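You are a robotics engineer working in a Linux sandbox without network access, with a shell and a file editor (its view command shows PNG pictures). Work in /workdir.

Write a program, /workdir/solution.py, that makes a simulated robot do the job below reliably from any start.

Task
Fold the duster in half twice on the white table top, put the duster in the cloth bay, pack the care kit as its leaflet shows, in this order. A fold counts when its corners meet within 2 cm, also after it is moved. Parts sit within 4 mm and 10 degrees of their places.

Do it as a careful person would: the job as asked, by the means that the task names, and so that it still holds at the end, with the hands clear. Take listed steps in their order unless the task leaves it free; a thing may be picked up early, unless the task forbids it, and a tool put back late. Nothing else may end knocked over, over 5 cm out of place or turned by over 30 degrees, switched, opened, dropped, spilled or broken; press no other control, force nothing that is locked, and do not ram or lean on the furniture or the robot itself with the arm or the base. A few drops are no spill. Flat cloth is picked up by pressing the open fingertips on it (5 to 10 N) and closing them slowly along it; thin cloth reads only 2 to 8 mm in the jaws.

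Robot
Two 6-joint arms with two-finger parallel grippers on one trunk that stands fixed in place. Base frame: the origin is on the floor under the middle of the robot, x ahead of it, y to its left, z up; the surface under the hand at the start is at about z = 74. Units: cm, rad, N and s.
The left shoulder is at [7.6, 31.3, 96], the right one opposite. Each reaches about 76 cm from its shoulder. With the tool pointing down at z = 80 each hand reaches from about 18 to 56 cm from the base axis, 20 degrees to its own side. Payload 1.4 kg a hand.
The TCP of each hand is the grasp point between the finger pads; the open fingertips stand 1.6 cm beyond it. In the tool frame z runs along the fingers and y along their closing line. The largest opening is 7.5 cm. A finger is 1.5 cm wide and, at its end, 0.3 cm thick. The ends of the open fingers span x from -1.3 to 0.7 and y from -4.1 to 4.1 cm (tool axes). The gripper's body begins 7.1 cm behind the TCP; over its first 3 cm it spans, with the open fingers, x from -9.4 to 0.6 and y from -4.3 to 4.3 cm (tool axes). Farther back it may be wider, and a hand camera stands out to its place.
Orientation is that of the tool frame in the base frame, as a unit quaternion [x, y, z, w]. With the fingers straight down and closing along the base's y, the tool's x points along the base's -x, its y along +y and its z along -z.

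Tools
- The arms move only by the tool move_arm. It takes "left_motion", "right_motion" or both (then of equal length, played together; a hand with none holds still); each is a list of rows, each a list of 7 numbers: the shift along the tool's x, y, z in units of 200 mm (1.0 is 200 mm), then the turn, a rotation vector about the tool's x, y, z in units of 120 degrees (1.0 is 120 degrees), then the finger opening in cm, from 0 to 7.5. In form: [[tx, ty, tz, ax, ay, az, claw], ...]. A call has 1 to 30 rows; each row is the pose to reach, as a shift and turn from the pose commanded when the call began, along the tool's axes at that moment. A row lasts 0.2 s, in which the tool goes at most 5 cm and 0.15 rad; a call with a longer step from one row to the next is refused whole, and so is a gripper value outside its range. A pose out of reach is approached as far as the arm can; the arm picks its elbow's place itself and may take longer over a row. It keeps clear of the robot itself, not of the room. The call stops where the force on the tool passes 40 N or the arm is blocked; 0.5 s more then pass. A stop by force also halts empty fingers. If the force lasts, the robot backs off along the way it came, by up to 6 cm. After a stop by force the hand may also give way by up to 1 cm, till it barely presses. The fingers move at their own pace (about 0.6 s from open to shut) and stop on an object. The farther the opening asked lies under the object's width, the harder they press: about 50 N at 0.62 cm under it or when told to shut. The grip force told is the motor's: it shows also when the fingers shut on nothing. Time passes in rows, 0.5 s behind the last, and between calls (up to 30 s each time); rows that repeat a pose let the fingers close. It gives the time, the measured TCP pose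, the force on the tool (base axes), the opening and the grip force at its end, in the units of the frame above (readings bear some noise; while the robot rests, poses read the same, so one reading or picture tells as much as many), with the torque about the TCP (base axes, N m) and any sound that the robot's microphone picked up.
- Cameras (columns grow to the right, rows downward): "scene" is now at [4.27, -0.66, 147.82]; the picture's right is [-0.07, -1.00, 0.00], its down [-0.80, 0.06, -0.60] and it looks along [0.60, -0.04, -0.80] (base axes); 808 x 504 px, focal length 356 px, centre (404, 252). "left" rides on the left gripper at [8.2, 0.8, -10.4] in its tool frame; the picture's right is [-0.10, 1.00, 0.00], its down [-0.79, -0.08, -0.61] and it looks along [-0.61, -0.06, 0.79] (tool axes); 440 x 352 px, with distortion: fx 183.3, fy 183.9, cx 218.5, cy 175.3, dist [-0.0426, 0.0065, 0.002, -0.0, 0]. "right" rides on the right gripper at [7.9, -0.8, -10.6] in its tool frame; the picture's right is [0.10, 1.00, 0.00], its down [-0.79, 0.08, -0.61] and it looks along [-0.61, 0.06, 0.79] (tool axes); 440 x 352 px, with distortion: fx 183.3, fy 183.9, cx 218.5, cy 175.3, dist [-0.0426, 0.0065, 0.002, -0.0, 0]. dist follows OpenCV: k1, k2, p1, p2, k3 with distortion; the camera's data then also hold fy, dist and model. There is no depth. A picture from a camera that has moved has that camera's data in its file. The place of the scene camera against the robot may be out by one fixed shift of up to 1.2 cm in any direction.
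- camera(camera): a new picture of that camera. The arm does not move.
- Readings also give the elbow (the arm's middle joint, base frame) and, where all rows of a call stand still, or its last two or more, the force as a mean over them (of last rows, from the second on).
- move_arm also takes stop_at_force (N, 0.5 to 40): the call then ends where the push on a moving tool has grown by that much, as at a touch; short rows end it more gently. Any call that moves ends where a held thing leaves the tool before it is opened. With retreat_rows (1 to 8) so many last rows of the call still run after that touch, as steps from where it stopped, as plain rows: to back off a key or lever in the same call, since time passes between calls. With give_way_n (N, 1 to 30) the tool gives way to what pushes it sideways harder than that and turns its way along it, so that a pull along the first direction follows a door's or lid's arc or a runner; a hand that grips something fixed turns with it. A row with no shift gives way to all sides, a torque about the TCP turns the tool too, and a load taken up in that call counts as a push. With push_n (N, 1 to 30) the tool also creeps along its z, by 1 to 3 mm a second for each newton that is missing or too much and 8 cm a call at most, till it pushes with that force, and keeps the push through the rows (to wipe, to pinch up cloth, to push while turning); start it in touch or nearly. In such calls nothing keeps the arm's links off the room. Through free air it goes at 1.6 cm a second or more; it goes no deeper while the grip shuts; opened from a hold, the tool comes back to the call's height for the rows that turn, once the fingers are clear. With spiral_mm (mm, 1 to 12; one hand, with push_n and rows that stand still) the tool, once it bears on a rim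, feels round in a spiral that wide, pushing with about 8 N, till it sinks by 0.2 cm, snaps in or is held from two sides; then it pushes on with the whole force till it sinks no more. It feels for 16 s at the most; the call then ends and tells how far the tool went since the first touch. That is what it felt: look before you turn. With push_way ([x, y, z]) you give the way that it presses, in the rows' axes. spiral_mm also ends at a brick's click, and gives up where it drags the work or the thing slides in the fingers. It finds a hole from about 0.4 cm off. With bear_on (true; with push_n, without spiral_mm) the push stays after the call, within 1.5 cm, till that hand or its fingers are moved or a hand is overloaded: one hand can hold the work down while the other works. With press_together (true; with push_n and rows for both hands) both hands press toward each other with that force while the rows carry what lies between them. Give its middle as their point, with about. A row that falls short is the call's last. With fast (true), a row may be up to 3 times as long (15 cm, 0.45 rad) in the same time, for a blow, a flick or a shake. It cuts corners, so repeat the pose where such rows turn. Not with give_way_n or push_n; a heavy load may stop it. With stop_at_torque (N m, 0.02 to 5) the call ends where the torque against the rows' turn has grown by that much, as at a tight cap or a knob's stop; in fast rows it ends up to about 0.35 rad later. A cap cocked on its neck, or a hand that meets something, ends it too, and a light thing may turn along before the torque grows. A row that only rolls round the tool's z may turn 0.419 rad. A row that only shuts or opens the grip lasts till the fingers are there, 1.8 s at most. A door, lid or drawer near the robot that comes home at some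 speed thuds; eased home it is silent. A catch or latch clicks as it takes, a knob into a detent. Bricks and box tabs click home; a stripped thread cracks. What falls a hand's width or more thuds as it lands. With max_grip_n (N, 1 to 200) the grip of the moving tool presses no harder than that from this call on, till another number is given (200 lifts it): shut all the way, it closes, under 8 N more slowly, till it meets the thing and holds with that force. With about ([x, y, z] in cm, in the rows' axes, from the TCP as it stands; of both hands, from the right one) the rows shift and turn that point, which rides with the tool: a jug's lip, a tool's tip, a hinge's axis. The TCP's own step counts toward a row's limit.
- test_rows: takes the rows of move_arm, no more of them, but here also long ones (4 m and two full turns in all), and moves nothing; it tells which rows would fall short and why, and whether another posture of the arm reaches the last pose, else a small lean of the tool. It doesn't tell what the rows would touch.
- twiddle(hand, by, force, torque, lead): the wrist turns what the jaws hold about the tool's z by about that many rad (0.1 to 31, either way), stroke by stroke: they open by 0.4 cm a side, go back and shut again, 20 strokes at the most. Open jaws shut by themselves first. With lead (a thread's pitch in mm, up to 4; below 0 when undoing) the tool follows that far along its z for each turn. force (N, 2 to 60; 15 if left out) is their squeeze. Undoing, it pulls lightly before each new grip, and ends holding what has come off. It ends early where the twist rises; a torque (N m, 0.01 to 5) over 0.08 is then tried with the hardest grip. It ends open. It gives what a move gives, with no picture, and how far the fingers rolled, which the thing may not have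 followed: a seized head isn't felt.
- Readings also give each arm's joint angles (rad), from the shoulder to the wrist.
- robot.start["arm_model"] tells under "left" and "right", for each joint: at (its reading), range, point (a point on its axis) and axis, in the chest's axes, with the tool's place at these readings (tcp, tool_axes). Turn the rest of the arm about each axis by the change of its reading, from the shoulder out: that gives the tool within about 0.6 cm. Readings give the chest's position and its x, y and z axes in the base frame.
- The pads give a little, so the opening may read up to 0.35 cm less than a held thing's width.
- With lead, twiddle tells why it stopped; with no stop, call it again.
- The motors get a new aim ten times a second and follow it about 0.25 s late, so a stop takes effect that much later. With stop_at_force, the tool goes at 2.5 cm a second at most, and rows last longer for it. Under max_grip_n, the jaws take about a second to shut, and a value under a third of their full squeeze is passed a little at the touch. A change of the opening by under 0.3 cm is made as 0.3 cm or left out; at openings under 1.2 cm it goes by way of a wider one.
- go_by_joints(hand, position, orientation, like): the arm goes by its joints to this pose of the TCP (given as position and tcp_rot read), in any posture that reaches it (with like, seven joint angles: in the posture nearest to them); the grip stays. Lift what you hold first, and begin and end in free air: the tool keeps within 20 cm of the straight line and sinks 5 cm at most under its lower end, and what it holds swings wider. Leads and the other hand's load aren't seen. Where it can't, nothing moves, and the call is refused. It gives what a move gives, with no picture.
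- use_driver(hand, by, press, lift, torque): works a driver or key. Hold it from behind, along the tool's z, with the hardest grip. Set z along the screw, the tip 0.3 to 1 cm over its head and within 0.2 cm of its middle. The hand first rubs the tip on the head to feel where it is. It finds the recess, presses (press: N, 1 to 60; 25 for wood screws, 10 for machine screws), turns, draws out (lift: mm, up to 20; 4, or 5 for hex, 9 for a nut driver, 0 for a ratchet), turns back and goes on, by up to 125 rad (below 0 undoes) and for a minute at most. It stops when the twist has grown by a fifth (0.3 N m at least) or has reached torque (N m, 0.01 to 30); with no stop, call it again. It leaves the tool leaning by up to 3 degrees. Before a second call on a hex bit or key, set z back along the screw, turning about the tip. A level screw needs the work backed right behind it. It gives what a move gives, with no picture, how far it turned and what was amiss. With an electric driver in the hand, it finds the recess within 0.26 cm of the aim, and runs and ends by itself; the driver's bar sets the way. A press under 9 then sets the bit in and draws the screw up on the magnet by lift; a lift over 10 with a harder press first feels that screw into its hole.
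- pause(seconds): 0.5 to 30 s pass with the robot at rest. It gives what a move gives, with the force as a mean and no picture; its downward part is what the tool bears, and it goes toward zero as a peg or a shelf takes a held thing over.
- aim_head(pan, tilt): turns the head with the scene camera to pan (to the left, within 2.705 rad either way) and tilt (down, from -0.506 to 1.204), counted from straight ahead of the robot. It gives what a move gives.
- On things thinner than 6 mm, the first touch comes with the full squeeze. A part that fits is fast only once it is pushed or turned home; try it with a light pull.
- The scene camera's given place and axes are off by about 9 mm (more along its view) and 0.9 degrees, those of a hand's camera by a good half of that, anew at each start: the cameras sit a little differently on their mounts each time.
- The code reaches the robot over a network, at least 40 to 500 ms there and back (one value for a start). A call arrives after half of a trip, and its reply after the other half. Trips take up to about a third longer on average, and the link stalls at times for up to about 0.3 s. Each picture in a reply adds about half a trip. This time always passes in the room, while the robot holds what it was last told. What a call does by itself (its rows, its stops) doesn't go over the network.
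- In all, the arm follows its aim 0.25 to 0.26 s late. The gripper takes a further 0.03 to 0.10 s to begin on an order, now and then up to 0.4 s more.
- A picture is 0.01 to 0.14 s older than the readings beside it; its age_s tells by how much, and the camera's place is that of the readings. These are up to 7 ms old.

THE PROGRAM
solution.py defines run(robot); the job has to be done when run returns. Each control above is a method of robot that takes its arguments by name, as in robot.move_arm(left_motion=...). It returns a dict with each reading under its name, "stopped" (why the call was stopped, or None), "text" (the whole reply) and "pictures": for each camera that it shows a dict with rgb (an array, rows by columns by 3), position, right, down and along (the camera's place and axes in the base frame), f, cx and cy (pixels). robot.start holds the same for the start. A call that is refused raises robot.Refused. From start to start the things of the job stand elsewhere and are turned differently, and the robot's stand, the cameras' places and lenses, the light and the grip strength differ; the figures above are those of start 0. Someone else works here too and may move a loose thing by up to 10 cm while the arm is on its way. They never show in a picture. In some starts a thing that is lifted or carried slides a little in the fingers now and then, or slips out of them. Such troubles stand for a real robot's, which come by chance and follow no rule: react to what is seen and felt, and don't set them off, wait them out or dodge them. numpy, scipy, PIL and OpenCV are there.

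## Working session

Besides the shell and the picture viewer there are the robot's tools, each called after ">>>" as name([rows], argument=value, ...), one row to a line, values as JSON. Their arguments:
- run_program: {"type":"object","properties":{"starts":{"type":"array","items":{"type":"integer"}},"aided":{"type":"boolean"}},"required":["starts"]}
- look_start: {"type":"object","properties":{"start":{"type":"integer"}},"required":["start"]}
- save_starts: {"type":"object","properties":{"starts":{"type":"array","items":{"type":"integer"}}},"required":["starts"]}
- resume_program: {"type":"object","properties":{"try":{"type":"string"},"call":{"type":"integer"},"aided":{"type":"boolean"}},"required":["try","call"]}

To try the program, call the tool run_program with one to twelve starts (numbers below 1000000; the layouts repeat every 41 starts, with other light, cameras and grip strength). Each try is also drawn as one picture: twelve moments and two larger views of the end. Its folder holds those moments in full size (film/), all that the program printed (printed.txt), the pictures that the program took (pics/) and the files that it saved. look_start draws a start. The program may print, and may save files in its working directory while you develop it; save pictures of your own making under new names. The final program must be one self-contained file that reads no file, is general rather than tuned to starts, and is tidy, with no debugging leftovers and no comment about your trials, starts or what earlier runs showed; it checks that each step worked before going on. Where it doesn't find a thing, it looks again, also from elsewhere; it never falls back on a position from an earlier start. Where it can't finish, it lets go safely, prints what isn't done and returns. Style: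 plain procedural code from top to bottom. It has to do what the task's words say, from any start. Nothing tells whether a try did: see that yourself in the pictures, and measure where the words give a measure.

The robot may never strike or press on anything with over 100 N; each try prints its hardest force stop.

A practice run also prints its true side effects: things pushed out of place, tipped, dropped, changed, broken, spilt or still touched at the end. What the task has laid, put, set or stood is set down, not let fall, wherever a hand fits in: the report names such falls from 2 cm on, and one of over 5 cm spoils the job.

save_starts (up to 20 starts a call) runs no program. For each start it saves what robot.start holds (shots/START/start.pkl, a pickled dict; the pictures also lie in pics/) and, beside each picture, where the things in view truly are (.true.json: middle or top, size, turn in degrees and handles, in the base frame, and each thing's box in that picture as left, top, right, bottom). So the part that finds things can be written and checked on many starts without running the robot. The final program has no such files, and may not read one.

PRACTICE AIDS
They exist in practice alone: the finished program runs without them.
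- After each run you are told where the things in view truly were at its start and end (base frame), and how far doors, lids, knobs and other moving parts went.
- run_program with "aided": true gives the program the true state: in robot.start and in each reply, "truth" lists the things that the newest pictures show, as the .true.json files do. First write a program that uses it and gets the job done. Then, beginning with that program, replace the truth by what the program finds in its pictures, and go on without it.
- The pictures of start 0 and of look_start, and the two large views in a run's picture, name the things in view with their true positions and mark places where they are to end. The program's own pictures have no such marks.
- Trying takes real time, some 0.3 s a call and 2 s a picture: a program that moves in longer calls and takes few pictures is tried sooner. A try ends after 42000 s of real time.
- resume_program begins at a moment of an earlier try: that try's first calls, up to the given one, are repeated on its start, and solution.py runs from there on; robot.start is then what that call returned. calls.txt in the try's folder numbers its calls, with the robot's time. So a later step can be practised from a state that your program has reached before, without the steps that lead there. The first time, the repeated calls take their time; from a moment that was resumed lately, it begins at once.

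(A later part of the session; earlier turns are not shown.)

```bash
cd /workdir/runs; for s in 0 4 22; do echo == $s; awk '/RELEASED/{p=1} p{print} /REJECTED/{if(p) exit}' 184_start$s/log.txt | cut -c1-260; done
```

```text
== 0
 622.2 RELEASED (0.1 0.2 0.1) (0.6 -1.6 0.2) (-0.3 -1.0 0.3) max 1.9
 631.8 top 65 loop ([[41.0, 6.7, 74.2], [41.2, 4.8, 74.3], [40.4, 5.6, 74.4], [40.9, 6.5, 74.1]], 0.27, 75.5) area 220 [1.9, 1.1, 1.1, 0.2, 1.3, 1.7]
 633.6 MARK packet65
 633.6 PACKET
 633.6 is_square 14.917318344116211 15.573177337646484 0.9465553381625492
 633.6 is_square 14.917318344116211 15.573177337646484 0.9465553381625492
 643.1 corner left 0.82 [41.81  6.71] [-0.4  0.2] 0.00 (0, array([-0.1, -0.1])) 
 643.1 CHK2LEFT (0.1 0.2 0.1) (0.5 -1.6 0.2) (-0.4 -1.0 0.3) max 1.9
 643.1 MEASURE 2 left 1.7 1.9
 643.1 VERDICT 2 True [1.9, 1.1, 1.1, 0.2, 1.3, 1.7]
 647.7    PLAY None ['right hand out of reach, approached as far as the arm can: row 16 (row 16: the arm would meet the other arm; short by 3.9 cm and 0.017 rad)']
 667.1    bear right 0.83 4.6 [-0.2  -0.03]
 668.5    bear right 0.57 6.6 [-0.17 -0.02]
 669.9    bear right -0.68 6.9 [-0.1  -0.05]
 671.3    bear right -0.36 5.0 [-0.14 -0.04]
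 678.1 slid right p [49.18 -9.32 75.93] aim [49.18 -9.32 75.93] F [-2.6, 0.5, 3.6] T [0.0, -0.04, -0.03] gap 7.02 0.1 None
 686.9 top 69 loop ([[41.1, -2.2, 74.2], [42.9, -1.8, 74.3], [42.3, -2.7, 74.4], [41.4, -2.2, 74.1]], 0.27, 75.6) area 221 [1.8, 1.1, 1.1, 0.3, 1.3, 1.6]
 688.7 MARK packet69
 688.7 PACKET
 688.7 is_square 14.99109172821045 15.5 0.9518613907291329
 692.5 corner right 0.82 [ 41.63 -16.83] [-0.5  0.2] 0.00 (2, array([ 1.4, 14.1])) 
 698.1    bear right 0.94 7.6 [ 0.06 -0.07]
 699.5    bear right 0.88 9.2 [ 0.08 -0.06]
 700.9    bear right 0.98 8.3 [ 0.04 -0.02]
 702.3    bear right 0.41 9.2 [ 0.04 -0.01]
 706.9    pinch right [ 48.33 -15.73] open 4.2 down [ 0.04 -0.01  0.07] got [0.01 1.04 0.08] gap 0.2 (2, [-5.2, 11.5, -0.5])
 706.9 got ([[41.1, -0.7, 74.2], [43.1, -0.5, 74.4], [41.5, -3.3, 74.5], [41.3, -0.8, 74.1]], 0.26, 78.0) [2.0, 3.2, 2.5, 0.2, 2.6, 1.8] 0.2 tip [ 46.95 -14.69  74.97]
 706.9 GOT (0.1 0.2 0.1) (0.3 -1.8 0.3) (-2.5 -0.2 0.4) max 3.2
 715.7 tow ([[45.0, -24.0, 76.1], [47.6, -24.0, 75.9], [44.8, -27.2, 75.0], [45.2, -24.0, 75.9]], 0.27, 78.6) [2.6, 4.3, 3.3, 0.3, 3.4, 2.4] 0.2 tip [ 50.05 -38.91  76.36]
 715.7 TOW (-0.0 0.2 0.2) (0.0 -2.4 0.0) (-3.2 0.4 -0.9) max 4.3
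 722.7 top 73 loop ([[45.0, -24.0, 76.0], [47.6, -24.0, 75.8], [44.9, -27.0, 74.9], [45.2, -24.0, 75.9]], 0.28, 77.2) area 226 [2.6, 4.1, 3.2, 0.2, 3.2, 2.4]
 724.5 MARK bay73
 724.5 INBAY False [-6.34 -6.93] [12.06  9.34]
 724.5 REJECTED 3 [2.6, 4.1, 3.2, 0.2, 3.2, 2.4]
== 4
 569.5 RELEASED (0.2 0.1 0.0) (0.1 -1.0 0.2) (-0.2 -0.7 0.7) max 1.2
 579.0 top 57 loop ([[43.4, 7.2, 74.1], [43.2, 7.1, 74.1], [42.9, 6.4, 74.8], [43.2, 6.1, 74.3]], 0.27, 75.9) area 216 [0.2, 1.0, 0.7, 1.1, 1.2, 1.0]
 580.7 MARK packet57
 580.7 PACKET
 580.7 is_square 14.965110778808594 15.167487144470215 0.9503286219948778
 580.7 is_square 14.965110778808594 15.167487144470215 0.9503286219948778
 590.0 corner left 0.82 [43.01  7.11] [-0.5  0. ] 0.00 (1, array([ 0.1, -0.3])) 
 590.0 CHK2LEFT (0.2 0.1 0.0) (0.2 -1.0 0.2) (-0.2 -0.7 0.7) max 1.2
 590.0 MEASURE 2 left 1.8 2.2
 590.0 VERDICT 2 True [0.2, 1.0, 0.7, 1.1, 1.2, 1.0]
 594.5    PLAY None ['right hand out of reach, approached as far as the arm can: row 16 (row 16: the arm would meet the other arm; short by 1.8 cm and 0.017 rad)']
 613.2    bear right -0.43 3.7 [0.05 1.11]
 619.9 slid right p [ 43.89 -23.32  75.86] aim [ 43.89 -23.32  75.86] F [0.0, 2.0, 7.2] T [0.02, 0.05, -0.04] gap 6.96 0.1 None
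 628.2 top 61 loop ([[39.9, -13.6, 74.1], [40.0, -13.7, 74.1], [40.6, -14.3, 74.9], [41.0, -13.8, 74.3]], 0.27, 75.7) area 225 [0.1, 1.2, 0.9, 1.1, 1.3, 1.0]
 629.9 MARK packet61
 629.9 PACKET
 629.9 is_square 14.997538566589355 15.858842849731445 0.9451178316479678
 629.9 is_square 14.997538566589355 15.858842849731445 0.9451178316479678
 637.6 corner left 0.82 [ 39.9  -13.56] [ 0.1 -0.5] 0.00 (3, array([ 0.4, -0. ])) 
 637.6 CHK2LEFT (0.1 0.1 0.0) (0.2 -1.0 0.2) (-0.4 -0.7 0.8) max 1.3
 637.6 MEASURE 2 left 2.0 2.5
 637.6 VERDICT 2 True [0.1, 1.2, 0.9, 1.1, 1.3, 1.0]
 641.1    PLAY None ['right hand out of reach, approached as far as the arm can: row 11 (row 11: the arm would meet the other arm; short by 1.7 cm and 0.017 rad)']
 656.2    bear right 0.42 5.4 [-0.05  0.03]
 663.0 slid right p [ 44.14 -24.06  75.84] aim [ 44.14 -24.06  75.84] F [2.1, 1.1, 6.5] T [-0.17, 0.04, -0.01] gap 6.96 0.1 None
 669.5 top 65 loop ([[36.8, -16.2, 74.1], [36.9, -16.3, 74.1], [37.4, -16.8, 74.8], [37.9, -16.1, 74.3]], 0.27, 75.7) area 224 [0.1, 1.0, 1.0, 1.1, 1.1, 1.0]
 671.1 MARK packet65
 671.1 PACKET
 671.1 is_square 15.070318222045898 15.76484203338623 0.9436068194487366
 674.3 corner right 0.82 [ 36.13 -31.54] [-0.3  0.3] 0.00 (2, array([ 1. , 14.1])) 
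 679.6    bear right 0.95 8.0 [-0.9 -0.3]
 680.9    bear right 0.56 7.6 [-0.83 -0.36]
 682.3    bear right 0.49 8.6 [-0.84 -0.21]
 683.6    bear right 0.66 7.8 [-0.65 -0.06]
 685.1    bear right 0.57 8.3 [-0.42  0.09]
 686.5    bear right 0.65 7.2 [-0.25  0.21]
 691.0    PLAY stopped in row 3 (right hand): the held thing left the tool; the commanded pose is now the measured one []
 691.0    pinch right [ 43.05 -30.48] open 4.2 down [-0.25  0.21  0.11] got [0.06 1.78 0.2 ] gap 0.0 (2, [-6.3, 11.5, -1.6])
 692.9 corner right 0.80 [ 35.83 -31.24] [1.1 0.1] 0.06 (2, array([ 0.2, 14.3])) 
 698.4    bear right 0.94 6.9 [-0.08  0.03]
 699.7    bear right 0.89 7.8 [-0.09 -0.02]
 701.1    bear right 0.67 9.1 [-0.1   0.01]
 702.4    bear right 0.32 10.0 [-0.12  0.06]
 707.4    pinch right [ 44.08 -29.7 ] open 4.7 down [-0.12  0.06 -0.03] got [0.62 1.81 0.11] gap 0.2 (2, [-5.5, 10.6, -1.3])
 707.4 got ([[36.6, -14.6, 74.1], [36.7, -14.7, 74.1], [38.3, -16.6, 74.6], [39.6, -15.1, 74.3]], 0.25, 77.8) [0.1, 2.5, 2.0, 3.0, 2.7, 2.9] 0.2 tip [ 43.17 -27.54  75.87]
 707.4 GOT (0.1 0.1 0.0) (-0.3 -2.9 0.2) (-1.9 -1.6 0.5) max 3.0
 716.5 tow ([[39.8, -39.0, 75.0], [39.9, -39.0, 74.9], [40.0, -42.2, 74.9], [43.0, -40.4, 74.7]], 0.27, 79.0) [0.1, 3.2, 3.5, 3.5, 3.2, 3.4] 0.2 tip [ 44.31 -54.82  76.06]
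 716.5 TOW (-0.0 0.1 0.1) (-1.4 -3.1 -0.2) (-3.2 -0.1 0.0) max 3.5
 723.7 top 70 loop ([[39.8, -39.0, 74.9], [39.9, -39.0, 74.9], [40.0, -42.3, 74.9], [43.0, -40.3, 74.7]], 0.29, 76.5) area 75 [0.1, 3.3, 3.6, 3.5, 3.3, 3.4]
 725.5 MARK bay70
 725.5 INBAY True [-4.92  3.24] [10.29  8.63]
 725.5 is_square 5.375 15.212089538574219 0.91821737328189
 725.5 REJECTED 3 [0.1, 3.3, 3.6, 3.5, 3.3, 3.4]
== 22
 610.1 RELEASED (-0.5 1.2 0.0) (0.0 1.3 0.0) (-1.4 1.1 0.4) max 1.8
 618.6 top 67 loop ([[42.5, 4.5, 74.1], [41.2, 5.7, 74.5], [42.6, 5.8, 74.1], [42.1, 5.7, 74.1]], 0.26, 76.7) area 205 [1.8, 1.5, 0.5, 1.3, 1.3, 1.0]
 620.5 MARK packet67
 620.5 PACKET
 620.5 is_square 14.656817436218262 14.875473976135254 0.9403462022696081
 620.5 is_square 14.656817436218262 14.875473976135254 0.9403462022696081
 629.5 corner left 0.80 [43.33  6.14] [-0.2  0.3] 0.00 (2, array([-0.1, -0.6])) 
 629.5 CHK2LEFT (-0.3 1.2 0.0) (0.2 1.3 0.0) (-1.2 1.3 0.4) max 1.8
 629.5 MEASURE 2 left 2.0 2.2
 629.5 VERDICT 2 True [1.8, 1.5, 0.5, 1.3, 1.3, 1.0]
 634.1    PLAY None ['right hand out of reach, approached as far as the arm can: row 16 (row 16: the arm would meet the other arm; short by 1.3 cm and 0.0 rad)']
 652.7    bear right -0.51 4.8 [0.16 1.44]
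 654.1    bear right -1.00 6.4 [0.3  1.28]
 655.6    bear right -1.00 6.6 [0.22 1.05]
 657.0    bear right -0.40 5.5 [0.08 0.65]
 663.8 slid right p [ 48.95 -14.8   75.91] aim [ 48.95 -14.8   75.91] F [-2.6, 0.2, 4.6] T [0.05, -0.04, -0.05] gap 7.01 0.2 None
 672.6 top 71 loop ([[43.8, -8.3, 74.1], [42.4, -9.6, 74.4], [42.5, -8.2, 74.1], [42.6, -8.6, 74.1]], 0.26, 76.7) area 218 [1.9, 1.4, 0.4, 1.2, 1.3, 1.1]
 674.4 MARK packet71
 674.4 PACKET
 674.4 is_square 15.088218688964844 15.606426239013672 0.9261301908896069
 678.0 corner right 0.79 [ 42.26 -22.85] [0.1 0.6] 0.00 (1, array([ 0.5, 12.7])) 
 683.6    bear right 0.99 7.7 [ 0.16 -0.45]
 685.0    bear right 0.96 8.9 [ 0.15 -0.41]
 686.4    bear right 0.95 9.5 [ 0.15 -0.33]
 687.8    bear right 0.81 8.2 [ 0.14 -0.17]
 689.2    bear right 0.77 9.2 [ 0.12 -0.07]
 690.6    bear right -0.43 10.1 [ 0.12 -0.05]
 697.0    pinch right [ 49.6  -21.69] open 4.2 down [ 0.12 -0.05  0.07] got [0.15 1.94 0.14] gap 1.15 (1, [-5.2, 11.8, -0.8])
 697.0 got ([[44.2, -6.7, 74.1], [42.6, -7.6, 74.4], [43.0, -6.4, 74.1], [43.0, -6.8, 74.1]], 0.24, 77.6) [1.9, 1.3, 0.4, 1.2, 1.2, 0.9] 1.15 tip [ 48.27 -19.35  75.16]
 697.0 GOT (-0.2 1.2 0.0) (0.2 1.2 0.0) (-1.0 1.6 0.3) max 1.9
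 705.9 tow ([[44.6, -30.6, 74.6], [43.5, -33.1, 74.9], [44.5, -30.7, 74.8], [44.2, -30.5, 74.7]], 0.26, 78.3) [2.7, 2.6, 0.4, 0.4, 0.2, 2.7] 1.15 tip [ 50.3  -44.41  76.39]
 705.9 TOW (0.1 0.4 0.1) (-0.1 0.1 0.2) (-2.5 1.1 0.3) max 2.7
 713.6 top 75 loop ([[44.6, -30.6, 74.5], [43.5, -33.1, 74.9], [44.5, -30.7, 74.7], [44.2, -30.5, 74.7]], 0.26, 77.0) area 216 [2.8, 2.6, 0.4, 0.5, 0.2, 2.7]
 715.4 MARK bay75
 715.4 INBAY True [-6.26 -7.02] [9.42 8.73]
 715.4 is_square 15.03732681274414 15.795754432678223 0.9076114299454587
 718.8 corner right 0.81 [ 44.31 -30.8 ] [0.3 0.2] -0.04 (3, array([0. , 0.1])) 
 718.8 CHK3RIGHT (0.1 0.4 0.2) (-0.1 0.1 0.2) (-2.6 0.9 0.4) max 2.8
 718.8 MEASURE 3 right 2.5 2.3
 718.8 VERDICT 3 False [2.8, 2.6, 0.4, 0.5, 0.2, 2.7]
 718.8 REJECTED 3 [2.8, 2.6, 0.4, 0.5, 0.2, 2.7]
```

```bash
cd /workdir/runs; ls 184_start4 | tr '\n' ' '; cat ../dev/sel.py; cat ../dev/b.sh
```

```text
calls.txt film film.png log.txt o015.pkl o018.pkl o021.pkl o041.pkl o042.pkl o057.pkl o061.pkl o065.pkl o070.pkl o071.pkl o074.pkl o077.pkl o079.pkl o082.pkl o085.pkl o093.pkl pics printed.txt s001_T.png s002_bottle_look.png s003_bottle_look.png s004_white_look.png s005_white_look.png s006_yellow_look.png s007_yellow_look.png s008_tin_look.png s009_black_look.png s010_black_look.png s011_cork_look.png s012_cork_look.png s013_brown_look.png s014_brown_look.png s015_Tloop.png s016_Ttrail.png s017_Ttail.png s018_Tloop.png s019_Tturn.png s020_left_corner.png s021_Tloop.png s022_Tedge.png s023_left_corner.png s024_right_corner.png s025_left_corner.png s026_right_corner.png s027_left_corner.png s028_right_corner.png s029_down.png s030_down.png s031_laidleft.png s032_laidright.png s033_left_corner.png s034_right_corner.png s035_left_corner.png s037_chk1left.png s038_right_corner.png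 s040_chk1right.png s041_Tloop.png s042_Tloop.png s043_right_corner.png s044_right_corner.png s045_left_corner.png s046_Lready.png s047_Lin.png s048_Lshut.png s049_Llay.png s050_left_corner.png s051_Llay.png s052_left_corner.png s053_Llay.png s054_left_corner.png s055_Ldown.png s056_Lreleased.png s057_Tloop.png s058_left_corner.png s060_chk2left.png s061_Tloop.png s062_left_corner.png s064_chk2left.png s065_Tloop.png s066_right_corner.png s067_right_corner.png s068_right_got.png s069_right_tow.png s070_Tloop.png s071_Tloop.png s072_Ttrail.png s073_Ttail.png s074_Tloop.png s075_Tturn.png s076_left_corner.png s077_Tloop.png s078_Tends.png s079_Tloop.png s080_Ttrail.png s081_Ttail.png s082_Tloop.png s083_Tturn.png s084_left_corner.png s085_Tloop.png s086_Tedge.png s087_left_corner.png s088_right_corner.png s089_left_corner.png s090_right_corner.png s091_left_corner.png s092_right_corner.png s093_Tloop.png s094_pot_look.png s095_pot_look.png s096_pot_look.png s097_pot_look.png s098_pot_servo.png s099_pot_servo.png s100_pot_servo.png s101_pot_in.png s102_tin_look.png s103_tin_look.png s104_tin_look.png s105_tin_look.png s106_tin_servo.png s107_tin_servo.png s108_tin_servo.png s109_tin_in.png s110_bottle_look.png s111_bottle_look.png s112_bottle_look.png s113_bottle_look.png s114_bottle_servo.png s115_bottle_servo.png s116_bottle_servo.png s117_bottle_in.png s118_cork_look.png s119_cork_look.png s120_cork_look.png s121_cork_look.png s122_cork_servo.png s123_cork_servo.png s124_cork_servo.png s125_cork_in.png s126_black_look.png s127_black_look.png s128_black_look.png s129_black_look.png s130_black_servo.png s131_black_servo.png s132_black_in.png s133_brown_look.png s134_brown_look.png s135_brown_look.png s136_brown_look.png s137_brown_servo.png s138_brown_servo.png s139_brown_servo.png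 s140_brown_servo.png s141_brown_in.png s142_yellow_look.png s143_yellow_look.png s144_yellow_look.png s145_yellow_look.png s146_yellow_servo.png s147_yellow_servo.png s148_yellow_servo.png s149_yellow_in.png s150_white_look.png s151_white_look.png s152_white_look.png s153_white_look.png s154_white_servo.png s155_white_servo.png s156_white_servo.png s157_white_in.png solution.py state_bay70.pkl state_edge22.pkl state_edge86.pkl state_packet57.pkl state_packet61.pkl state_packet65.pkl state_turned42.pkl v036_chk1left.pkl v039_chk1right.pkl v059_chk2left.pkl v063_chk2left.pkl """sel.py regex size run_dir...: montage of the debug pictures whose names match; one row per run."""
import sys,glob,cv2,numpy as np,os,re
rx,H=re.compile(sys.argv[1]),int(sys.argv[2]); rows=[]
for a in sys.argv[3:]:
    d,*r=a.split(':'); lo,hi=map(int,r) if r else (0,999)
    for dd in sorted(glob.glob('/workdir/runs/'+d)):
        cur=[]
        for f in sorted(glob.glob(dd+'/s[0-9]*.png')):
            b=os.path.basename(f)
            if not (lo<=int(b[1:4])<=hi and rx.search(b)): continue
            im=cv2.imread(f)
            if im.shape[:2]==(352,440) and not os.environ.get('FULL'): im=im[70:330,80:360]
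            im=cv2.resize(im,(im.shape[1]*H//im.shape[0],H),interpolation=cv2.INTER_AREA)
            cv2.putText(im,('' if cur else dd.split('start')[-1]+': ')+b[1:-4].lstrip('0'),(2,12),0,0.42,(0,0,255),1)
            if cur and sum(c.shape[1] for c in cur)+im.shape[1]>int(os.environ.get('W',2000)): rows.append(np.hstack(cur)); cur=[]
            cur.append(im)
        if cur: rows.append(np.hstack(cur))
W=max(r.shape[1] for r in rows)
cv2.imwrite('/tmp/m.png',np.vstack([np.pad(r,((0,0),(0,W-r.shape[1]),(0,0))) for r in rows]))
#!/bin/bash
# b.sh regex_for_log regex_for_pics height runs...
cd /workdir/dev; date; L=$1; P=$2; H=$3; shift 3
for r in "$@"; do for d in ../runs/$r*; do echo == $d; grep -E "$L" $d/log.txt | cut -c1-230; grep -A12 Traceback $d/printed.txt | tail -4; done; done
W=1900 python3 sel.py "$P" $H $(for r in "$@"; do echo "$r*"; done)
```

```bash
cd /workdir/dev; W=1900 python3 sel.py '.' 200 184_start0:65:73 184_start4:57:70 184_start22:67:78
```

```text
(no output)
```

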